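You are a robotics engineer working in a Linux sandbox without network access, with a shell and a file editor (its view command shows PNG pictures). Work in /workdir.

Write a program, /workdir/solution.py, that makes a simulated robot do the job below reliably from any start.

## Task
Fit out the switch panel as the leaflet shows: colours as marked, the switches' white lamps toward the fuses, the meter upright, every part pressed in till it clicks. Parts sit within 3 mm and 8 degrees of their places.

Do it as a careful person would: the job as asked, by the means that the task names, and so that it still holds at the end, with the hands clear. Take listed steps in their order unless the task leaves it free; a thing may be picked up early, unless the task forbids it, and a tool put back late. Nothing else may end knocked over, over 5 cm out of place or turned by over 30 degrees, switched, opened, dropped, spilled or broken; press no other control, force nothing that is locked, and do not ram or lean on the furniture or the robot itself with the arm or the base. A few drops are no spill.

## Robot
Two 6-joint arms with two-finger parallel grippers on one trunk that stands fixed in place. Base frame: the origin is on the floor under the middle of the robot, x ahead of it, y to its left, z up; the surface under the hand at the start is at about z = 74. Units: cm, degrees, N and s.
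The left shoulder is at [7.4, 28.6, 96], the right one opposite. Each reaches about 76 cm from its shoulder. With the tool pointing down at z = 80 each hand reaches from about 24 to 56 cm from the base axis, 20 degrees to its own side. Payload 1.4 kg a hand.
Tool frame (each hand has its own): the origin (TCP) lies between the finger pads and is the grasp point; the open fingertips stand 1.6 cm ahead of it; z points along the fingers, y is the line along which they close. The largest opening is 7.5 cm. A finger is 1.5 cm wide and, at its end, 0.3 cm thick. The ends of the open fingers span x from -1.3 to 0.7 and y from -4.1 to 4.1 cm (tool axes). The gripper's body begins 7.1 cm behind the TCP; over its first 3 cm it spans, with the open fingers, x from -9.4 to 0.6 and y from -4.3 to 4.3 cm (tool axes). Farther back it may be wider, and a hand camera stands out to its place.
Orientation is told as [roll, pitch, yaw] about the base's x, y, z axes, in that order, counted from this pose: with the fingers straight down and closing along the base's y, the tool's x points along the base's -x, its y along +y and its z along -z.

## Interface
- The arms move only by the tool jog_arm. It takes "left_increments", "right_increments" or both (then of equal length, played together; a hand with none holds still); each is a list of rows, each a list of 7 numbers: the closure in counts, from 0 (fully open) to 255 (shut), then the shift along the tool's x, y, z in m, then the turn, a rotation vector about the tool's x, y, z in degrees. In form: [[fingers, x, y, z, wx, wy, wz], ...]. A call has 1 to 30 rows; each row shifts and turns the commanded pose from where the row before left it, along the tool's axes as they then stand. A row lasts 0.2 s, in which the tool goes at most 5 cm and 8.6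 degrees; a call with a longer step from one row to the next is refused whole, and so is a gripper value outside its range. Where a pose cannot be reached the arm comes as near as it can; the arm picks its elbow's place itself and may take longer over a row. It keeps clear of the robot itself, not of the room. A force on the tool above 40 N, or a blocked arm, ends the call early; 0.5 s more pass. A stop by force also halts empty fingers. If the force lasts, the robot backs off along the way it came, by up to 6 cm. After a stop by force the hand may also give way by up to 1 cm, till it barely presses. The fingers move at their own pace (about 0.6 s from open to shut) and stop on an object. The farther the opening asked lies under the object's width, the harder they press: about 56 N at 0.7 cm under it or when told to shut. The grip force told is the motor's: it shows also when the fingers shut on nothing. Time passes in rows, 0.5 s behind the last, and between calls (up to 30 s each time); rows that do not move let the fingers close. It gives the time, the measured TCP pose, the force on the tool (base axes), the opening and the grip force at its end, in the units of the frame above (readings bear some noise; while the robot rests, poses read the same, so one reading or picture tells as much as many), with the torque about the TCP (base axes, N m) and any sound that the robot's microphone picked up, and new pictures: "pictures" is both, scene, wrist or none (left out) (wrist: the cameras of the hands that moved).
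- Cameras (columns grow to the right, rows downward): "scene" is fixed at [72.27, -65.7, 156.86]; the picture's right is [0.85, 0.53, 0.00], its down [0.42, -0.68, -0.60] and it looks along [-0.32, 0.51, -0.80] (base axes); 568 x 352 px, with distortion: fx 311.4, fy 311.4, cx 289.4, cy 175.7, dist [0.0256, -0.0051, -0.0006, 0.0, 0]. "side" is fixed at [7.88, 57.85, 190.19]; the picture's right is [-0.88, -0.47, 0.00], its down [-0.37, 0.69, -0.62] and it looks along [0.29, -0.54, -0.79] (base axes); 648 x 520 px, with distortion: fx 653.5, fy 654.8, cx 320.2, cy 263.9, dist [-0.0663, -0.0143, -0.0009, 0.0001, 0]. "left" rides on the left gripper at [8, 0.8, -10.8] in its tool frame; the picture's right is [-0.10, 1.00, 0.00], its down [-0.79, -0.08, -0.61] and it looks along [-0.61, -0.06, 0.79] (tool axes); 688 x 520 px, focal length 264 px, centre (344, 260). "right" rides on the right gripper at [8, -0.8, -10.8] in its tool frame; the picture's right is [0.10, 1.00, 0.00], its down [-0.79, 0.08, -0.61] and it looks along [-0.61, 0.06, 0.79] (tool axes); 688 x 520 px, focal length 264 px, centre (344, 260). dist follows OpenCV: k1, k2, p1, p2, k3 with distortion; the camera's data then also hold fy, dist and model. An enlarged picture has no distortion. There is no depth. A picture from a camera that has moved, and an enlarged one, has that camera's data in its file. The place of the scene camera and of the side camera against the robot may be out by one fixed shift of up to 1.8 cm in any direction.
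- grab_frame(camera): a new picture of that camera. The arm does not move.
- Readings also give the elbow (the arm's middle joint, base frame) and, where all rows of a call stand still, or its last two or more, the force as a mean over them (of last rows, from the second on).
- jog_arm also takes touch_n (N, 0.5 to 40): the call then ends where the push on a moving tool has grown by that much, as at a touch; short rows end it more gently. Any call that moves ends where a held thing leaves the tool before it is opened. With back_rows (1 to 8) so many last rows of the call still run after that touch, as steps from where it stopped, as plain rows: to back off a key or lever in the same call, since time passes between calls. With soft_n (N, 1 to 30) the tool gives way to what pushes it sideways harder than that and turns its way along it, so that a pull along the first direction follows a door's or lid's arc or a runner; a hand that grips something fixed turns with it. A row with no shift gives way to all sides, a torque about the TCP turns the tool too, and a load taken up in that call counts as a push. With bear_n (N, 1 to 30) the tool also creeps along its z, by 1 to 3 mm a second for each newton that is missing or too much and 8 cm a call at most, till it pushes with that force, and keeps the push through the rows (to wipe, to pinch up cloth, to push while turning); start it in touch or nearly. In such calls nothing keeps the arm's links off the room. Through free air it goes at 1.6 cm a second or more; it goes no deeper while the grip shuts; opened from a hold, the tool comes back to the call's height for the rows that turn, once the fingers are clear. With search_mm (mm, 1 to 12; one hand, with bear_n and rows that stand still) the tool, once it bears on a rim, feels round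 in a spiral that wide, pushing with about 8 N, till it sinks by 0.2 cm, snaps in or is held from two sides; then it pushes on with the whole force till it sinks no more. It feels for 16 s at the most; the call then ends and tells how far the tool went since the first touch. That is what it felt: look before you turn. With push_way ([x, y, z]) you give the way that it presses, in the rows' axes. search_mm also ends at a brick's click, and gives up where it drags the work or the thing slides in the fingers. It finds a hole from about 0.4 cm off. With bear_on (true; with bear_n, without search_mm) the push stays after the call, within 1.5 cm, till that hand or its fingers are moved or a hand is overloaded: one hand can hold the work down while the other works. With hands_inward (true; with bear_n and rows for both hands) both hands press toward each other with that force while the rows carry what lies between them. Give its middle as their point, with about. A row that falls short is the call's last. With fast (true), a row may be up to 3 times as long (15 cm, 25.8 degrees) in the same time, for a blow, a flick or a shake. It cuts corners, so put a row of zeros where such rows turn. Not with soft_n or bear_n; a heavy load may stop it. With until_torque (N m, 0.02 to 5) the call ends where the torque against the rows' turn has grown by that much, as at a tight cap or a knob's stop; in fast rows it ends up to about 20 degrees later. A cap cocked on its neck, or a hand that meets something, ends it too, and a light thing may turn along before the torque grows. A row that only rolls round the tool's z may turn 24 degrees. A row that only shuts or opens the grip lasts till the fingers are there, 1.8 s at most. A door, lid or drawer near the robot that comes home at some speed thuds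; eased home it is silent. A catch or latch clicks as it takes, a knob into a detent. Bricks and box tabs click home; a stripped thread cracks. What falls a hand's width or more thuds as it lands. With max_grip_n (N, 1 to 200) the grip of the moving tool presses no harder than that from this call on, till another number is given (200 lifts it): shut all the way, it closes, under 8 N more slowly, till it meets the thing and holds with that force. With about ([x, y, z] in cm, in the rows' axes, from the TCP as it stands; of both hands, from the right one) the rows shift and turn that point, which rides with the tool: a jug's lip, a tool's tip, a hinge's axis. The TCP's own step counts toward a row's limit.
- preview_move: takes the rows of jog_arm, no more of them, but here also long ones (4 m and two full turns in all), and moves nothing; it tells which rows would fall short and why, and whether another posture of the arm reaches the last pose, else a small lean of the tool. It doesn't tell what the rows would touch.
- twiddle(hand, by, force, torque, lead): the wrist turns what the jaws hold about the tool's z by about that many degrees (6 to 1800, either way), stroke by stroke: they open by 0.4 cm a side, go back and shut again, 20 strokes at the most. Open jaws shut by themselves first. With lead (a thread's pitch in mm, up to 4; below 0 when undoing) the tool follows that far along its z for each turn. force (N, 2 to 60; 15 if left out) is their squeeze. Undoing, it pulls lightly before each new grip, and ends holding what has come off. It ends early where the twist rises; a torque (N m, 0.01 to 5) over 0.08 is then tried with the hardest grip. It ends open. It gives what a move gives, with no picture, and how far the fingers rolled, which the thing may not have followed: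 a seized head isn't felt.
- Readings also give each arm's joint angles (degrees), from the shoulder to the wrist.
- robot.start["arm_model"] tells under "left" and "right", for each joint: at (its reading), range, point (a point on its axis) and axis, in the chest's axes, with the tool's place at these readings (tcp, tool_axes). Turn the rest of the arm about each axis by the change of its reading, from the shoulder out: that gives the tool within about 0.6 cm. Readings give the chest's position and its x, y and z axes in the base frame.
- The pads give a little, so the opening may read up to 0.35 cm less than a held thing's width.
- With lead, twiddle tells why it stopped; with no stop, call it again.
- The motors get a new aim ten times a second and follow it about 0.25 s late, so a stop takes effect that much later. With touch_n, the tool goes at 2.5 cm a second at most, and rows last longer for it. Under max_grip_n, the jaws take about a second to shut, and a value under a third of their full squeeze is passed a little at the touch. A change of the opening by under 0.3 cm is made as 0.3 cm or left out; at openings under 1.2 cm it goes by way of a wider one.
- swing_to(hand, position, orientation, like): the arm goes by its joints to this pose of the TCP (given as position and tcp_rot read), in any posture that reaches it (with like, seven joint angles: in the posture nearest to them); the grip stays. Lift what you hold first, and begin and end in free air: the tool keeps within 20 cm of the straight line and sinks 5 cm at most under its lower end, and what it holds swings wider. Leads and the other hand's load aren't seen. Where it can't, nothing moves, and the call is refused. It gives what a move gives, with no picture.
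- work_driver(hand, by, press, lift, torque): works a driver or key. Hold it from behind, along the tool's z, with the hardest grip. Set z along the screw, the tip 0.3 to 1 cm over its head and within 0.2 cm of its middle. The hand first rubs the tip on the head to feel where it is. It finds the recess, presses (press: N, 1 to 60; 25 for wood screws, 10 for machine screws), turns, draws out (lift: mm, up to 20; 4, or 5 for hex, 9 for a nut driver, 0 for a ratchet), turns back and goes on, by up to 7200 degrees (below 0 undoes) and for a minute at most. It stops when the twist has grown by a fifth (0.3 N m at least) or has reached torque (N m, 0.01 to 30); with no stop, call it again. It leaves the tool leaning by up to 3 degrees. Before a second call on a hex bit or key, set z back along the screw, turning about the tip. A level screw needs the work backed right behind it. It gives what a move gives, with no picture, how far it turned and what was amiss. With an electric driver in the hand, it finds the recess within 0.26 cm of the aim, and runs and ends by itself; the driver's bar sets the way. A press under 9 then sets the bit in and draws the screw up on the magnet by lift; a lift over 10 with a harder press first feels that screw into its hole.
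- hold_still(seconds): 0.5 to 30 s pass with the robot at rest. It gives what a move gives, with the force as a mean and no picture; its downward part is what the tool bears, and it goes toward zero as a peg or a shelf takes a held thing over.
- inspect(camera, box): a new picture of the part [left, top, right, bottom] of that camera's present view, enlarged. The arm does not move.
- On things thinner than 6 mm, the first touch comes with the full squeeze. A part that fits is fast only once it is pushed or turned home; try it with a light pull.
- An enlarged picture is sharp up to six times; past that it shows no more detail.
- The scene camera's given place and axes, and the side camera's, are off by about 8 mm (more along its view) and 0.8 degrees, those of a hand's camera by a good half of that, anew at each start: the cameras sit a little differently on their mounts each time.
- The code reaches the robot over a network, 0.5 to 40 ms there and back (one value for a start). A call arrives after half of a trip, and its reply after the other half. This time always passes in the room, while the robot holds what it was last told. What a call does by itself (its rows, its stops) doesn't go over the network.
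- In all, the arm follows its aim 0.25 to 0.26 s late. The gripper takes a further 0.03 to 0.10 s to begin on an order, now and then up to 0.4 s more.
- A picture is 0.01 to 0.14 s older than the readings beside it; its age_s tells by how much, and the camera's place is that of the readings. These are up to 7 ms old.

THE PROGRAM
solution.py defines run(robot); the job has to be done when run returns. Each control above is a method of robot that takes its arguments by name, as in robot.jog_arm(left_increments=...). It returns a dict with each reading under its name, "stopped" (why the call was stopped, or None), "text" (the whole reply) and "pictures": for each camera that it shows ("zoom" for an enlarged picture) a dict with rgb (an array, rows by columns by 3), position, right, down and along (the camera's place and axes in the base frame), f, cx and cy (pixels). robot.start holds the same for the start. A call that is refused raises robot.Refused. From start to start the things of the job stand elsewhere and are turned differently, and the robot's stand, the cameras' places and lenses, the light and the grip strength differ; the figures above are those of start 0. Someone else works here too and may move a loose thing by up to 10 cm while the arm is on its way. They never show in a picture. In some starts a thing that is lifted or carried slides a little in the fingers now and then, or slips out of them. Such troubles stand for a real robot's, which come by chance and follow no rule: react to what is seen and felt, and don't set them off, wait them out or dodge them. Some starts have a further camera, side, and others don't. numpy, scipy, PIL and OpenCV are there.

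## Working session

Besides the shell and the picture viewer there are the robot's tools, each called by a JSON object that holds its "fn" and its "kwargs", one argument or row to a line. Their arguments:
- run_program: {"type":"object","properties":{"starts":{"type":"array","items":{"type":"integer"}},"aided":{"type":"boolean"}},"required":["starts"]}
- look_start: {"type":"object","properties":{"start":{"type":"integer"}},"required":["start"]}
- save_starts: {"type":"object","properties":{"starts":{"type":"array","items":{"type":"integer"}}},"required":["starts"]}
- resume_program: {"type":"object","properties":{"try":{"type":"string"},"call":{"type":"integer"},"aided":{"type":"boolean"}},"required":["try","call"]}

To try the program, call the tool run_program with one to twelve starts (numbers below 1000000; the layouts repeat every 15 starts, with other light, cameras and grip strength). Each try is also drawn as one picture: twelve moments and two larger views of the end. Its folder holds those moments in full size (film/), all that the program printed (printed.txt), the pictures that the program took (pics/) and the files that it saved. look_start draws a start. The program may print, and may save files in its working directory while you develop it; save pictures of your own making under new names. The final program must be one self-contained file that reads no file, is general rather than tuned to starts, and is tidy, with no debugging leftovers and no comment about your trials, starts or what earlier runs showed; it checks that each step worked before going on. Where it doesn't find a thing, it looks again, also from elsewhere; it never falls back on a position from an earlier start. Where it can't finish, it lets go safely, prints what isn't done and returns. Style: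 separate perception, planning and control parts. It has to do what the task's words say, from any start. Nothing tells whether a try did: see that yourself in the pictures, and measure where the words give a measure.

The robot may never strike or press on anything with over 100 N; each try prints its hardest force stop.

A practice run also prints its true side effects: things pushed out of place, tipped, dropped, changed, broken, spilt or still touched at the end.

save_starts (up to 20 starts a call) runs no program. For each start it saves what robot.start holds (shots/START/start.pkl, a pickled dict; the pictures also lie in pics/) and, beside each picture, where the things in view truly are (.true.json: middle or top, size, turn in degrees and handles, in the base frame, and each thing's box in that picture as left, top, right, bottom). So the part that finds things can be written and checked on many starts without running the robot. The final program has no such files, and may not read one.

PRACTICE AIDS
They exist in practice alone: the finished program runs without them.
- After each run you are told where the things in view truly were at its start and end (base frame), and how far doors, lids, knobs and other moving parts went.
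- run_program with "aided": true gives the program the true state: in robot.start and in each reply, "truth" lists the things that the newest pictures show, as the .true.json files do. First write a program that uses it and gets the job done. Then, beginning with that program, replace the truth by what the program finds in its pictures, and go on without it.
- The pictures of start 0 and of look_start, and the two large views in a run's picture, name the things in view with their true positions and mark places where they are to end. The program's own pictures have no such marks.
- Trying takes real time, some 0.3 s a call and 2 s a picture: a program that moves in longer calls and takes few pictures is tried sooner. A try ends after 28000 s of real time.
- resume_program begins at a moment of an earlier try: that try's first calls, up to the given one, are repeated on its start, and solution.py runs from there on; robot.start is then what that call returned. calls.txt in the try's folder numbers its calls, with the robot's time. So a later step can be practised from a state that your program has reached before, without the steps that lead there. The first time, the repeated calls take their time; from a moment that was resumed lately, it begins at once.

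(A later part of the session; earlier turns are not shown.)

{"fn": "run_program", "kwargs": {
  "starts": [64,65,66,67,68,69,70,71,72,73,74,75]
}}

```text
start 64: the program ran to its end; ended at 5661 s after 2106 calls; force stops 0; side effects: none; picture: runs/034_start64/film.png
truly, at the start (base frame, cm): yellow panel switch middle [33.3, 17.5, 75.2], turned -158.0 degrees; orange panel fuse middle [53.8, -33.8, 74.2], turned 161.0 degrees; blue panel switch middle [70.3, 35.8, 75.2], turned -164.0 degrees; red panel fuse middle [51.0, -24.6, 74.2], turned -85.0 degrees; green panel switch middle [56.4, 26.0, 75.2], turned -107.0 degrees; blue panel fuse middle [75.3, -29.1, 74.2], turned -145.0 degrees; red panel switch middle [43.7, 29.0, 75.2], turned 136.0 degrees; yellow panel fuse middle [70.2, -20.4, 74.2], turned 34.0 degrees; volt meter middle [65.4, -1.8, 75.4], turned -129.0 degrees; round power outlet middle [41.1, -2.7, 75.5], turned 147.0 degrees; master key middle [61.8, -39.7, 74.9], turned -40.0 degrees; fuse cover middle [70.0, 15.8, 75.2], turned 96.0 degrees; switch panel middle [53.5, 5.0, 76.4], turned -90.0 degrees
truly, at the end (base frame, cm): yellow panel switch middle [48.1, 16.4, 77.6], turned -89.0 degrees; orange panel fuse middle [54.1, 16.6, 78.8], turned -89.0 degrees; blue panel switch middle [48.2, 12.4, 77.5], turned -88.0 degrees; red panel fuse middle [54.2, 12.6, 78.8], turned 91.0 degrees; green panel switch middle [48.3, 8.4, 77.6], turned -88.0 degrees; blue panel fuse middle [54.3, 8.6, 78.8], turned 91.0 degrees; red panel switch middle [48.4, 4.4, 77.6], turned -88.0 degrees; yellow panel fuse middle [54.4, 4.6, 78.8], turned -88.0 degrees; volt meter middle [44.9, -2.8, 79.2], turned -91.0 degrees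; round power outlet middle [48.7, -4.7, 77.3], turned 139.0 degrees; master key middle [48.6, 0.1, 78.1], turned 91.0 degrees; fuse cover middle [26.5, 35.5, 75.1], turned 41.0 degrees

start 65: the program ran to its end; ended at 3837 s after 1424 calls; force stops 0; side effects: none; picture: runs/034_start65/film.png
truly, at the start (base frame, cm): yellow panel switch middle [36.2, 30.2, 75.2], turned -84.0 degrees; orange panel fuse middle [36.8, -14.9, 74.2], turned 42.0 degrees; blue panel switch middle [47.4, 36.1, 75.2], turned -45.0 degrees; red panel fuse middle [57.1, 13.3, 74.2], turned -82.0 degrees; green panel switch middle [62.1, 24.6, 75.2], turned 60.0 degrees; blue panel fuse middle [35.5, 11.5, 74.2], turned 28.0 degrees; red panel switch middle [62.4, 11.7, 75.2], turned 146.0 degrees; yellow panel fuse middle [77.2, -15.2, 74.2], turned -108.0 degrees; volt meter middle [32.8, -3.5, 75.4], turned -125.0 degrees; round power outlet middle [43.9, -29.1, 75.5], turned -79.0 degrees; master key middle [61.4, -1.8, 74.9], turned -55.0 degrees; fuse cover middle [60.5, 44.0, 75.2], turned 119.0 degrees; switch panel middle [48.5, 10.0, 76.4], turned -90.0 degrees
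truly, at the end (base frame, cm): yellow panel switch middle [46.2, 20.6, 77.6], turned -89.0 degrees; orange panel fuse middle [52.2, 20.7, 78.8], turned -90.0 degrees; blue panel switch middle [46.2, 16.6, 77.6], turned -89.0 degrees; red panel fuse middle [52.2, 16.7, 78.8], turned 90.0 degrees; green panel switch middle [46.3, 12.6, 77.6], turned -90.0 degrees; blue panel fuse middle [52.3, 12.7, 78.8], turned 90.0 degrees; red panel switch middle [46.3, 8.6, 77.6], turned -89.0 degrees; yellow panel fuse middle [52.3, 8.7, 78.8], turned 90.0 degrees; volt meter middle [52.0, 1.4, 77.4], turned -89.0 degrees; round power outlet middle [45.4, -1.3, 79.3], turned -57.0 degrees; master key middle [46.4, 4.2, 78.2], turned 91.0 degrees; fuse cover middle [52.2, 14.7, 79.0], turned -89.0 degrees

start 66: the program ran to its end; ended at 3408 s after 1290 calls; force stops 0; side effects: none; picture: runs/034_start66/film.png
truly, at the start (base frame, cm): yellow panel switch middle [62.1, 14.5, 75.2], turned 10.0 degrees; orange panel fuse middle [64.2, -14.5, 74.2], turned -45.0 degrees; blue panel switch middle [36.2, 9.5, 75.2], turned 144.0 degrees; red panel fuse middle [37.8, -39.9, 74.2], turned 127.0 degrees; green panel switch middle [63.8, -25.5, 75.2], turned 142.0 degrees; blue panel fuse middle [65.0, -44.1, 74.2], turned 6.0 degrees; red panel switch middle [52.5, 9.7, 75.2], turned -30.0 degrees; yellow panel fuse middle [69.1, -56.1, 74.2], turned -154.0 degrees; volt meter middle [33.0, -26.1, 75.4], turned 143.0 degrees; round power outlet middle [49.1, -52.5, 75.5], turned -15.0 degrees; master key middle [36.5, -46.8, 74.9], turned -25.0 degrees; fuse cover middle [62.2, -1.7, 75.2], turned -102.0 degrees; switch panel middle [48.5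, -15.0, 76.4], turned -90.0 degrees; fuse block middle [57.5, -41.2, 74.8], turned -90.0 degrees
truly, at the end (base frame, cm): yellow panel switch middle [46.1, -4.6, 77.6], turned -89.0 degrees; orange panel fuse middle [52.1, -4.5, 78.8], turned 91.0 degrees; blue panel switch middle [46.2, -8.6, 77.5], turned -89.0 degrees; red panel fuse middle [52.2, -8.5, 78.8], turned 91.0 degrees; green panel switch middle [46.2, -12.6, 77.6], turned -89.0 degrees; blue panel fuse middle [52.2, -12.5, 78.8], turned 90.0 degrees; red panel switch middle [46.3, -16.6, 77.6], turned -89.0 degrees; yellow panel fuse middle [52.3, -16.5, 78.8], turned -89.0 degrees; volt meter middle [52.0, -23.8, 77.4], turned -89.0 degrees; round power outlet middle [46.1, -25.4, 78.7], turned 117.0 degrees; master key middle [46.4, -20.9, 78.1], turned 91.0 degrees; fuse cover middle [52.2, -10.5, 79.0], turned 91.0 degrees; fuse block middle [57.5, -41.2, 74.8], turned -90.0 degrees

start 67: the program ran to its end; ended at 2723 s after 1084 calls; force stops 0; side effects: none; picture: runs/034_start67/film.png
truly, at the start (base frame, cm): yellow panel switch middle [49.7, 19.9, 75.2], turned -4.0 degrees; orange panel fuse middle [34.7, -14.9, 74.2], turned 170.0 degrees; blue panel switch middle [64.2, -4.9, 75.2], turned 22.0 degrees; red panel fuse middle [58.1, -0.1, 74.2], turned -11.0 degrees; green panel switch middle [28.8, 17.0, 75.2], turned 133.0 degrees; blue panel fuse middle [65.1, -13.0, 74.2], turned 56.0 degrees; red panel switch middle [54.3, 14.1, 75.2], turned 90.0 degrees; yellow panel fuse middle [37.3, -20.7, 74.2], turned -63.0 degrees; volt meter middle [64.5, -31.3, 75.4], turned -180.0 degrees; round power outlet middle [32.4, -36.9, 75.5], turned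 -83.0 degrees; master key middle [49.2, -29.9, 74.9], turned 14.0 degrees; fuse cover middle [60.4, 29.7, 75.2], turned -96.0 degrees; switch panel middle [48.5, -5.0, 76.4], turned -90.0 degrees; fuse block middle [57.5, -31.2, 74.8], turned -90.0 degrees
truly, at the end (base frame, cm): yellow panel switch middle [46.2, 5.5, 77.6], turned -89.0 degrees; orange panel fuse middle [52.2, 5.6, 78.8], turned -90.0 degrees; blue panel switch middle [46.2, 1.5, 77.6], turned -89.0 degrees; red panel fuse middle [52.2, 1.6, 78.8], turned 90.0 degrees; green panel switch middle [46.3, -2.5, 77.6], turned -89.0 degrees; blue panel fuse middle [52.3, -2.4, 78.8], turned 90.0 degrees; red panel switch middle [46.4, -6.5, 77.6], turned -89.0 degrees; yellow panel fuse middle [52.4, -6.4, 78.8], turned 91.0 degrees; volt meter middle [52.1, -13.7, 77.4], turned -89.0 degrees; round power outlet middle [46.5, -15.6, 77.3], turned 22.0 degrees; master key middle [46.5, -10.8, 78.2], turned 91.0 degrees; fuse cover middle [52.3, -0.4, 79.0], turned -89.0 degrees

start 68: the program ran to its end; ended at 5308 s after 1689 calls; force stops 1, the hardest at 40 N; side effects: none; picture: runs/034_start68/film.png
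truly, at the start (base frame, cm): yellow panel switch middle [54.7, 16.7, 75.2], turned -10.0 degrees; orange panel fuse middle [67.0, -18.0, 74.2], turned -142.0 degrees; blue panel switch middle [49.8, 7.1, 75.2], turned 44.0 degrees; red panel fuse middle [43.2, -37.6, 74.2], turned -180.0 degrees; green panel switch middle [42.5, 20.5, 75.2], turned -76.0 degrees; blue panel fuse middle [49.0, -52.6, 74.2], turned 49.0 degrees; red panel switch middle [39.1, 4.0, 75.2], turned -42.0 degrees; yellow panel fuse middle [62.5, -36.1, 74.2], turned 93.0 degrees; volt meter middle [62.4, -3.2, 75.4], turned -34.0 degrees; round power outlet middle [48.2, -38.1, 75.5], turned 71.0 degrees; master key middle [27.8, -25.1, 74.9], turned -29.0 degrees; fuse cover middle [62.1, 12.4, 75.2], turned -97.0 degrees; switch panel middle [48.5, -15.0, 76.4], turned -90.0 degrees; fuse block middle [57.5, -41.2, 74.8], turned -90.0 degrees
truly, at the end (base frame, cm): yellow panel switch middle [46.5, -4.6, 77.5], turned -90.0 degrees; orange panel fuse middle [52.5, -4.6, 78.8], turned 89.0 degrees; blue panel switch middle [46.4, -8.6, 77.6], turned -90.0 degrees; red panel fuse middle [52.4, -8.6, 78.8], turned -91.0 degrees; green panel switch middle [46.4, -12.6, 77.6], turned -90.0 degrees; blue panel fuse middle [52.4, -12.6, 78.8], turned -90.0 degrees; red panel switch middle [46.4, -16.6, 77.6], turned -90.0 degrees; yellow panel fuse middle [52.4, -16.6, 78.8], turned 90.0 degrees; volt meter middle [52.0, -23.9, 77.4], turned -90.0 degrees; round power outlet middle [46.4, -25.7, 77.3], turned 107.0 degrees; master key middle [46.4, -20.9, 78.1], turned 90.0 degrees; fuse cover middle [52.4, -10.6, 79.0], turned -90.0 degrees

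start 69: the program ran to its end; ended at 3232 s after 1238 calls; force stops 0; side effects: none; picture: runs/034_start69/film.png
truly, at the start (base frame, cm): yellow panel switch middle [41.5, 6.9, 75.2], turned -94.0 degrees; orange panel fuse middle [67.0, -14.8, 74.2], turned -77.0 degrees; blue panel switch middle [57.7, 19.4, 75.2], turned -82.0 degrees; red panel fuse middle [62.0, -30.5, 74.2], turned -58.0 degrees; green panel switch middle [39.3, 17.0, 75.2], turned 68.0 degrees; blue panel fuse middle [65.4, -19.0, 74.2], turned -104.0 degrees; red panel switch middle [74.5, 5.9, 75.2], turned 106.0 degrees; yellow panel fuse middle [37.4, -25.2, 74.2], turned 17.0 degrees; volt meter middle [35.8, -44.3, 75.4], turned -71.0 degrees; round power outlet middle [39.8, -37.1, 75.5], turned 72.0 degrees; master key middle [52.1, -47.2, 75.1], turned 37.0 degrees; fuse cover middle [58.7, 5.7, 75.2], turned -21.0 degrees; switch panel middle [48.5, -15.0, 76.4], turned -90.0 degrees; fuse block middle [55.9, -45.4, 74.8], turned -82.0 degrees
truly, at the end (base frame, cm): yellow panel switch middle [46.5, -4.5, 77.6], turned -91.0 degrees; orange panel fuse middle [52.5, -4.5, 78.8], turned 90.0 degrees; blue panel switch middle [46.5, -8.5, 77.6], turned -90.0 degrees; red panel fuse middle [52.5, -8.5, 78.8], turned 89.0 degrees; green panel switch middle [46.5, -12.5, 77.6], turned -90.0 degrees; blue panel fuse middle [52.5, -12.6, 78.8], turned 90.0 degrees; red panel switch middle [46.4, -16.5, 77.6], turned -90.0 degrees; yellow panel fuse middle [52.4, -16.5, 78.8], turned -89.0 degrees; volt meter middle [52.0, -23.8, 77.4], turned -90.0 degrees; round power outlet middle [46.4, -25.6, 77.3], turned 87.0 degrees; master key middle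 [46.5, -20.8, 78.1], turned 90.0 degrees; fuse cover middle [52.5, -10.5, 79.0], turned -90.0 degrees

start 70: the program ran to its end; ended at 4620 s after 1708 calls; force stops 0; side effects: none; picture: runs/034_start70/film.png
truly, at the start (base frame, cm): yellow panel switch middle [46.9, 4.5, 75.2], turned -31.0 degrees; orange panel fuse middle [76.6, -38.5, 74.2], turned 4.0 degrees; blue panel switch middle [64.0, -16.1, 75.2], turned -42.0 degrees; red panel fuse middle [67.9, -40.9, 74.2], turned -119.0 degrees; green panel switch middle [63.7, -9.0, 75.2], turned -31.0 degrees; blue panel fuse middle [61.5, -23.7, 74.2], turned -165.0 degrees; red panel switch middle [40.8, 21.1, 75.2], turned 117.0 degrees; yellow panel fuse middle [32.7, -24.4, 74.2], turned -83.0 degrees; volt meter middle [41.6, -52.4, 75.4], turned 156.0 degrees; round power outlet middle [42.6, -59.4, 75.5], turned 20.0 degrees; master key middle [44.0, -39.3, 74.9], turned -36.0 degrees; fuse cover middle [65.5, 15.0, 75.2], turned -163.0 degrees; switch panel middle [48.5, -15.0, 76.4], turned -90.0 degrees; fuse block middle [57.5, -41.2, 74.8], turned -90.0 degrees
truly, at the end (base frame, cm): yellow panel switch middle [46.5, -4.5, 77.5], turned -90.0 degrees; orange panel fuse middle [52.5, -4.5, 78.8], turned 91.0 degrees; blue panel switch middle [46.5, -8.5, 77.5], turned -90.0 degrees; red panel fuse middle [52.5, -8.5, 78.8], turned 90.0 degrees; green panel switch middle [46.6, -12.5, 77.6], turned -89.0 degrees; blue panel fuse middle [52.6, -12.5, 78.8], turned -89.0 degrees; red panel switch middle [46.6, -16.5, 77.6], turned -90.0 degrees; yellow panel fuse middle [52.6, -16.5, 78.8], turned 91.0 degrees; volt meter middle [52.2, -23.8, 77.4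], turned -90.0 degrees; round power outlet middle [46.6, -25.6, 77.3], turned 41.0 degrees; master key middle [46.6, -20.8, 78.1], turned 90.0 degrees; fuse cover middle [27.6, -32.0, 75.1], turned -84.0 degrees

start 71: the program ran to its end; ended at 4181 s after 1712 calls; force stops 0; side effects: none; picture: runs/034_start71/film.png
truly, at the start (base frame, cm): yellow panel switch middle [65.1, -8.1, 75.2], turned 52.0 degrees; orange panel fuse middle [53.1, -47.9, 74.2], turned -72.0 degrees; blue panel switch middle [33.8, 3.8, 75.2], turned -166.0 degrees; red panel fuse middle [61.0, -20.4, 74.2], turned -88.0 degrees; green panel switch middle [36.9, 12.2, 75.2], turned 119.0 degrees; blue panel fuse middle [32.7, -25.5, 74.2], turned 134.0 degrees; red panel switch middle [30.1, 18.6, 75.2], turned -164.0 degrees; yellow panel fuse middle [62.3, -33.4, 74.2], turned -48.0 degrees; volt meter middle [48.5, -39.8, 75.4], turned -95.0 degrees; round power outlet middle [46.0, -30.2, 75.5], turned 144.0 degrees; master key middle [41.0, -40.3, 74.9], turned -13.0 degrees; fuse cover middle [64.5, 9.4, 75.2], turned 179.0 degrees; switch panel middle [48.5, -10.0, 76.4], turned -90.0 degrees; fuse block middle [57.5, -36.2, 74.8], turned -90.0 degrees
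truly, at the end (base frame, cm): yellow panel switch middle [45.8, 0.4, 77.5], turned -91.0 degrees; orange panel fuse middle [51.8, 0.3, 78.8], turned -92.0 degrees; blue panel switch middle [45.7, -3.6, 77.5], turned -91.0 degrees; red panel fuse middle [51.7, -3.7, 78.8], turned 89.0 degrees; green panel switch middle [45.6, -7.6, 77.6], turned -91.0 degrees; blue panel fuse middle [51.6, -7.7, 78.8], turned -91.0 degrees; red panel switch middle [45.5, -11.6, 77.5], turned -91.0 degrees; yellow panel fuse middle [51.5, -11.7, 78.8], turned 88.0 degrees; volt meter middle [50.9, -19.0, 77.4], turned -91.0 degrees; round power outlet middle [45.3, -20.7, 77.3], turned 95.0 degrees; master key middle [45.4, -15.9, 78.1], turned 88.0 degrees; fuse cover middle [51.6, -5.7, 79.0], turned 88.0 degrees

start 72: the program ran to its end; ended at 3802 s after 1403 calls; force stops 0; side effects: none; picture: runs/034_start72/film.png
truly, at the start (base frame, cm): yellow panel switch middle [45.0, 35.9, 75.2], turned -96.0 degrees; orange panel fuse middle [75.1, -23.1, 74.2], turned -43.0 degrees; blue panel switch middle [34.2, 9.4, 75.2], turned -107.0 degrees; red panel fuse middle [46.3, -21.5, 74.2], turned -130.0 degrees; green panel switch middle [38.1, 18.5, 75.2], turned 63.0 degrees; blue panel fuse middle [42.3, -33.2, 74.2], turned -174.0 degrees; red panel switch middle [60.8, 8.7, 75.2], turned 68.0 degrees; yellow panel fuse middle [50.8, -35.9, 74.2], turned 122.0 degrees; volt meter middle [64.3, -0.2, 75.4], turned 28.0 degrees; round power outlet middle [32.1, -17.8, 75.5], turned 0.0 degrees; master key middle [59.0, -7.1, 74.9], turned -152.0 degrees; fuse cover middle [57.2, 24.5, 75.2], turned -18.0 degrees; switch panel middle [48.5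, 0.0, 76.4], turned -90.0 degrees; fuse block middle [57.5, -26.2, 74.8], turned -90.0 degrees
truly, at the end (base frame, cm): yellow panel switch middle [46.5, 10.5, 77.5], turned -90.0 degrees; orange panel fuse middle [52.5, 10.4, 78.9], turned 90.0 degrees; blue panel switch middle [46.5, 6.5, 77.5], turned -90.0 degrees; red panel fuse middle [52.5, 6.5, 78.8], turned 90.0 degrees; green panel switch middle [46.5, 2.4, 77.6], turned -91.0 degrees; blue panel fuse middle [52.5, 2.5, 78.8], turned -90.0 degrees; red panel switch middle [46.5, -1.5, 77.6], turned -90.0 degrees; yellow panel fuse middle [52.5, -1.6, 78.8], turned 91.0 degrees; volt meter middle [52.1, -8.9, 77.4], turned -90.0 degrees; round power outlet middle [46.5, -10.7, 77.4], turned 9.0 degrees; master key middle [46.5, -5.8, 78.1], turned 90.0 degrees; fuse cover middle [52.5, 4.5, 79.0], turned -90.0 degrees

start 73: the program ran to its end; ended at 3555 s after 1330 calls; force stops 0; side effects: none; picture: runs/034_start73/film.png
truly, at the start (base frame, cm): yellow panel switch middle [46.2, 20.7, 75.2], turned 172.0 degrees; orange panel fuse middle [64.3, -19.3, 74.2], turned -146.0 degrees; blue panel switch middle [49.2, 9.7, 75.2], turned -74.0 degrees; red panel fuse middle [50.9, -36.6, 74.2], turned -62.0 degrees; green panel switch middle [30.6, 12.0, 75.2], turned -176.0 degrees; blue panel fuse middle [42.3, -43.1, 74.2], turned 177.0 degrees; red panel switch middle [62.3, 15.4, 75.2], turned -119.0 degrees; yellow panel fuse middle [63.1, -28.9, 74.2], turned 122.0 degrees; volt meter middle [35.4, -31.9, 75.4], turned 32.0 degrees; round power outlet middle [42.7, -33.3, 75.5], turned -142.0 degrees; master key middle [66.9, -44.1, 74.9], turned 168.0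 degrees; fuse cover middle [63.7, 8.3, 75.2], turned -179.0 degrees; switch panel middle [48.5, -15.0, 76.4], turned -90.0 degrees; fuse block middle [57.5, -41.2, 74.8], turned -90.0 degrees
truly, at the end (base frame, cm): yellow panel switch middle [46.4, -4.6, 77.6], turned -90.0 degrees; orange panel fuse middle [52.4, -4.7, 78.7], turned -90.0 degrees; blue panel switch middle [46.4, -8.6, 77.6], turned -91.0 degrees; red panel fuse middle [52.4, -8.7, 78.8], turned 89.0 degrees; green panel switch middle [46.4, -12.6, 77.5], turned -91.0 degrees; blue panel fuse middle [52.4, -12.7, 78.8], turned 89.0 degrees; red panel switch middle [46.3, -16.6, 77.6], turned -91.0 degrees; yellow panel fuse middle [52.3, -16.7, 78.8], turned -90.0 degrees; volt meter middle [51.9, -23.9, 77.4], turned -90.0 degrees; round power outlet middle [46.5, -26.0, 78.7], turned -85.0 degrees; master key middle [46.4, -20.9, 78.2], turned 89.0 degrees; fuse cover middle [52.4, -10.7, 79.0], turned 89.0 degrees

start 74: the program ran to its end; ended at 2869 s after 1135 calls; force stops 1, the hardest at 40 N; side effects: none; picture: runs/034_start74/film.png
truly, at the start (base frame, cm): yellow panel switch middle [50.6, 16.7, 75.2], turned 16.0 degrees; orange panel fuse middle [37.1, -15.8, 74.2], turned 108.0 degrees; blue panel switch middle [40.4, 12.7, 75.2], turned 5.0 degrees; red panel fuse middle [60.6, -9.2, 74.2], turned -150.0 degrees; green panel switch middle [60.5, 7.4, 75.2], turned -120.0 degrees; blue panel fuse middle [40.6, -25.5, 74.2], turned -73.0 degrees; red panel switch middle [42.3, 35.9, 75.2], turned 64.0 degrees; yellow panel fuse middle [66.6, -41.6, 74.2], turned -54.0 degrees; volt meter middle [65.3, -35.3, 75.4], turned -130.0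 degrees; round power outlet middle [33.4, -23.6, 75.5], turned -89.0 degrees; master key middle [28.3, -34.8, 74.9], turned -25.0 degrees; fuse cover middle [74.2, 18.6, 75.2], turned 134.0 degrees; switch panel middle [48.5, -5.0, 76.4], turned -90.0 degrees; fuse block middle [57.5, -31.2, 74.8], turned -90.0 degrees
truly, at the end (base frame, cm): yellow panel switch middle [48.7, 6.2, 77.6], turned -95.0 degrees; orange panel fuse middle [54.7, 5.7, 78.8], turned 86.0 degrees; blue panel switch middle [48.4, 2.3, 77.6], turned -95.0 degrees; red panel fuse middle [54.4, 1.8, 78.8], turned -95.0 degrees; green panel switch middle [48.1, -1.7, 77.5], turned -94.0 degrees; blue panel fuse middle [54.0, -2.2, 78.8], turned 85.0 degrees; red panel switch middle [47.7, -5.7, 77.6], turned -95.0 degrees; yellow panel fuse middle [53.7, -6.2, 78.8], turned 86.0 degrees; volt meter middle [52.7, -13.4, 77.4], turned -95.0 degrees; round power outlet middle [47.0, -14.8, 77.3], turned -43.0 degrees; master key middle [47.4, -10.0, 78.1], turned 86.0 degrees; fuse cover middle [54.2, -0.2, 79.0], turned 85.0 degrees

start 75: the program ran to its end; ended at 2924 s after 1163 calls; force stops 0; side effects: none; picture: runs/034_start75/film.png
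truly, at the start (base frame, cm): yellow panel switch middle [40.3, 19.5, 75.2], turned -166.0 degrees; orange panel fuse middle [60.8, -14.7, 74.2], turned 112.0 degrees; blue panel switch middle [34.3, -2.0, 75.2], turned 66.0 degrees; red panel fuse middle [66.6, -45.4, 74.2], turned 127.0 degrees; green panel switch middle [49.9, 25.4, 75.2], turned 95.0 degrees; blue panel fuse middle [47.5, -31.6, 74.2], turned 180.0 degrees; red panel switch middle [63.3, 0.7, 75.2], turned -47.0 degrees; yellow panel fuse middle [29.2, -27.2, 74.2], turned -131.0 degrees; volt meter middle [36.2, -38.8, 75.4], turned 109.0 degrees; round power outlet middle [46.8, -46.1, 75.5], turned -113.0 degrees; master key middle [53.5, -32.0, 74.9], turned -1.0 degrees; fuse cover middle [65.6, 18.2, 75.2], turned -97.0 degrees; switch panel middle [48.5, -10.0, 76.4], turned -90.0 degrees
truly, at the end (base frame, cm): yellow panel switch middle [46.5, 0.5, 77.7], turned -90.0 degrees; orange panel fuse middle [52.5, 0.4, 78.8], turned 90.0 degrees; blue panel switch middle [46.5, -3.5, 77.6], turned -90.0 degrees; red panel fuse middle [52.5, -3.6, 78.8], turned 90.0 degrees; green panel switch middle [46.5, -7.5, 77.6], turned -90.0 degrees; blue panel fuse middle [52.5, -7.6, 78.8], turned -90.0 degrees; red panel switch middle [46.5, -11.5, 77.6], turned -90.0 degrees; yellow panel fuse middle [52.5, -11.6, 78.8], turned -90.0 degrees; volt meter middle [52.1, -18.8, 77.4], turned -90.0 degrees; round power outlet middle [46.5, -20.7, 77.3], turned -73.0 degrees; master key middle [46.5, -15.9, 78.1], turned 90.0 degrees; fuse cover middle [52.5, -5.6, 79.0], turned 89.0 degrees
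```

```bash
cd /workdir && for s in 64 65 66 67 68 69 70 71 72 73 74 75; do echo "== $s"; grep -h "SPOIL\|Setback\|EXCEPTION\|RESULT.*False\|CAPPED" runs/034_start$s/log.txt | cut -c1-110 | uniq -c | head -50; done
```

```text
== 64
      1    SPOIL orange fuse (0, 0.45)
      1 Setback: the orange fuse does not stand in its place
      1 Setback: the orange fuse is not to be seen
      2 Setback: there is no way to take the orange fuse
      1 Setback: the blue fuse is not where it was
      1    SPOIL yellow fuse (0.7, 0)
      1 Setback: the jaws do not close on the yellow fuse
      1 Setback: the yellow fuse does not stand in its place
      2 Setback: a pose is out of reach
      1    -> RESULT fuse cover done=False proud=9.00 panel[51.5   5.84] -88.1
      1    SPOIL green switch (np.float64(-0.41917394115497486), np.float64(-0.05987711494663623))
      1 Setback: the green switch does not stand in its place
      1    SPOIL volt meter (np.float64(-0.09961958301163107), np.float64(-0.9502401546850971))
      1 Setback: the volt meter does not stand in its place
      3 Setback: the volt meter is not to be seen
      1    -> RESULT volt meter done=False proud=9.00 panel[51.33  5.9 ] -88.1
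== 65
      1    SPOIL orange fuse (0, -1.05)
      1 Setback: the orange fuse does not stand in its place
      1    SPOIL yellow fuse (0, -0.9)
      1 Setback: the yellow fuse does not stand in its place
      1 Setback: the fingers do not get round the fuse cover
      1 Setback: a pose is out of reach
      1 Setback: the fingers do not get round the fuse cover
      1 Setback: a pose is out of reach
      1 Setback: the fingers do not get round the fuse cover
      1    SPOIL fuse cover (-0.3, 0)
      1 Setback: the fuse cover does not stand in its place
      1    SPOIL green switch (np.float64(-1.0027986705249416), np.float64(-0.4684646778167991))
      1 Setback: the green switch does not stand in its place
      1    SPOIL power outlet (np.float64(0.8206939949095025), np.float64(-0.868816444104703))
      1 Setback: the power outlet does not stand in its place
      3 Setback: the power outlet is not to be seen
      1    -> RESULT power outlet done=False proud=9.00 panel[47.2   9.78] -89.7
== 66
      1    SPOIL orange fuse (0, 0.45)
      1 Setback: the orange fuse does not stand in its place
      1 Setback: the orange fuse is not in the hand
      1    SPOIL yellow fuse (0, -0.8)
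      1 Setback: the yellow fuse does not stand in its place
      1    SPOIL fuse cover (-0.45, 0)
      1 Setback: the fuse cover does not stand in its place
      1    SPOIL yellow switch (np.float64(0.19201101133859313), np.float64(0.39778157477252674))
      1 Setback: the yellow switch does not stand in its place
      1    SPOIL power outlet (np.float64(0.6442953462843347), np.float64(0.3096961647702617))
      1 Setback: the power outlet does not stand in its place
      3 Setback: the power outlet is not to be seen
      1    -> RESULT power outlet done=False proud=9.00 panel[ 46.98 -14.7 ] -89.1
== 67
      1    SPOIL orange fuse (-0.7, 0)
      1 Setback: the orange fuse does not stand in its place
      1    SPOIL yellow fuse (0, -0.45)
      1    SPOIL fuse cover (0, -0.3)
      1    SPOIL red switch (np.float64(-1.210965446930468), np.float64(-0.4219736896401308))
      1 Setback: the red switch does not stand in its place
      1    SPOIL volt meter (np.float64(0.4126164169171099), np.float64(1.028760596115893))
      1 Setback: the volt meter does not stand in its place
== 68
      1    SPOIL red fuse (0, -0.9)
      1 Setback: the red fuse does not stand in its place
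      2 Setback: the red fuse is not where it was
      1    SPOIL blue fuse (0.7, 0)
      1 Setback: the blue fuse does not stand in its place
      1    SPOIL fuse cover (-0.3, 0)
      1 Setback: the fuse cover does not stand in its place
      1    SPOIL green switch (np.float64(-1.0156637652654554), np.float64(-0.36449691359988684))
      1 Setback: the green switch does not stand in its place
      1    SPOIL volt meter (np.float64(-0.5327520729119036), np.float64(0.7600845804035053))
      1 Setback: the volt meter does not stand in its place
      1 Setback: the volt meter is not to be seen
      1 Setback: the volt meter is not in the hand
      2 Setback: the volt meter is not where it was
      3 Setback: the volt meter is not to be seen
      1 Setback: the volt meter is not where it was
== 69
      1    SPOIL orange fuse (0, 0.8)
      1 Setback: the orange fuse does not stand in its place
      1    SPOIL yellow fuse (-0.7, 0)
      1 Setback: the yellow fuse does not stand in its place
      1 Setback: stopped in row 3 (right hand): the held thing left the tool; the commanded pose is now the measured o
      1 Setback: the yellow fuse is not in the hand
      1 Setback: the yellow fuse is not where it was
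      1 Setback: the fingers do not get round the yellow fuse
      1    SPOIL fuse cover (-0.3, 0)
      1    SPOIL green switch (np.float64(-0.6110062473596563), np.float64(-0.8202210876581059))
      1 Setback: the green switch does not stand in its place
      1    SPOIL master key (np.float64(0.05777629601140967), np.float64(-0.9920235882649487))
      1 Setback: the master key does not stand in its place
== 70
      1    SPOIL red fuse (0, -0.45)
      1 Setback: the red fuse does not stand in its place
      1    SPOIL blue fuse (-0.7, 0)
      1 Setback: the blue fuse does not stand in its place
      1 Setback: stopped in row 9 (right hand): the held thing left the tool; the commanded pose is now the measured o
      1 Setback: the fuse cover is not in the hand
      1 Setback: stopped in row 8 (left hand): the held thing left the tool; the commanded pose is now the measured on
      1 Setback: the fuse cover is not in the hand
      1    -> RESULT fuse cover done=False proud=9.00 panel[ 48.48 -14.84] -89.6
      1    SPOIL yellow switch (np.float64(0.17651202624632817), np.float64(1.2216123656928861))
      1 Setback: the yellow switch does not stand in its place
      1    SPOIL master key (np.float64(-0.4255181008025733), np.float64(-0.7735025879860119))
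      1 Setback: the master key does not stand in its place
== 71
      1    SPOIL orange fuse (0, 0.45)
      1 Setback: the orange fuse does not stand in its place
      1 Setback: the orange fuse is not where it was
      1 Setback: the fingers do not get round the orange fuse
      1 Setback: stopped in row 20 (right hand): the held thing left the tool; the commanded pose is now the measured 
      1 Setback: the orange fuse is not in the hand
      1    SPOIL blue fuse (0.7, 0)
      1 Setback: the blue fuse does not stand in its place
      1 Setback: the blue fuse is not where it was
      1    SPOIL fuse cover (-0.3, 0)
      1    SPOIL blue switch (np.float64(-0.42909263576829443), np.float64(0.38059265629072175))
      1 Setback: the blue switch does not stand in its place
      1    SPOIL power outlet (np.float64(0.09262132665482148), np.float64(1.1087125351072242))
      1 Setback: the power outlet does not stand in its place
== 72
      1    SPOIL orange fuse (0, 0.8)
      1 Setback: the orange fuse does not stand in its place
      6 Setback: the orange fuse is not where it was
      1 Setback: the orange fuse is not to be seen
      1    SPOIL blue fuse (0.7, 0)
      1 Setback: the blue fuse does not stand in its place
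      1    SPOIL fuse cover (-0.3, 0)
      1    SPOIL red switch (np.float64(-0.5115568500646602), np.float64(0.253516235170795))
      1 Setback: the red switch does not stand in its place
      2 Setback: a pose is out of reach
      1 Setback: the volt meter is not where it was
      1    SPOIL master key (np.float64(-0.5424955707696688), np.float64(-0.491076099261016))
      1 Setback: the master key does not stand in its place
== 73
      1    SPOIL orange fuse (0, -0.45)
      1 Setback: the orange fuse does not stand in its place
      1    SPOIL yellow fuse (0, -0.8)
      1 Setback: the yellow fuse does not stand in its place
      1    SPOIL fuse cover (-0.3, 0)
      1 Setback: the fuse cover does not stand in its place
      1    SPOIL green switch (np.float64(0.23803508975258997), np.float64(1.1913001683317574))
      1 Setback: the green switch does not stand in its place
      1    SPOIL power outlet (np.float64(-1.1223033620309222), np.float64(-0.5448234049047903))
      1 Setback: the power outlet does not stand in its place
      3 Setback: the power outlet is not to be seen
      1    -> RESULT power outlet done=False proud=9.00 panel[ 47.41 -14.8 ] -90.2
== 74
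      1    SPOIL red fuse (0.7, 0)
      1 Setback: stopped in row 1 (left hand): the force on the tool passed its limit at 40 N (the readings are from a
      1 Setback: the jaws do not close on the red fuse
      1 Setback: the red fuse does not stand in its place
      1    SPOIL yellow fuse (-0.7, 0)
      1 Setback: the yellow fuse does not stand in its place
      1    SPOIL fuse cover (0, -0.3)
      1    SPOIL blue switch (np.float64(1.1613649532626271), np.float64(0.4720454564833856))
      1 Setback: the blue switch does not stand in its place
      1    SPOIL master key (np.float64(0.830795634000595), np.float64(0.145663306014428))
      1 Setback: the master key does not stand in its place
== 75
      1    SPOIL blue fuse (0, -1.05)
      1 Setback: the blue fuse does not stand in its place
      1    SPOIL yellow fuse (0.3, -0.6)
      1 Setback: the yellow fuse does not stand in its place
      1    SPOIL fuse cover (-0.3, 0)
      1 Setback: the blue switch is not where it was
      1    SPOIL green switch (np.float64(-1.1257421703215185), np.float64(-0.17402834911972173))
      1 Setback: the green switch does not stand in its place
      1    SPOIL master key (np.float64(0.23458010600754578), np.float64(0.570945224265709))
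      1 Setback: the master key does not stand in its place
```

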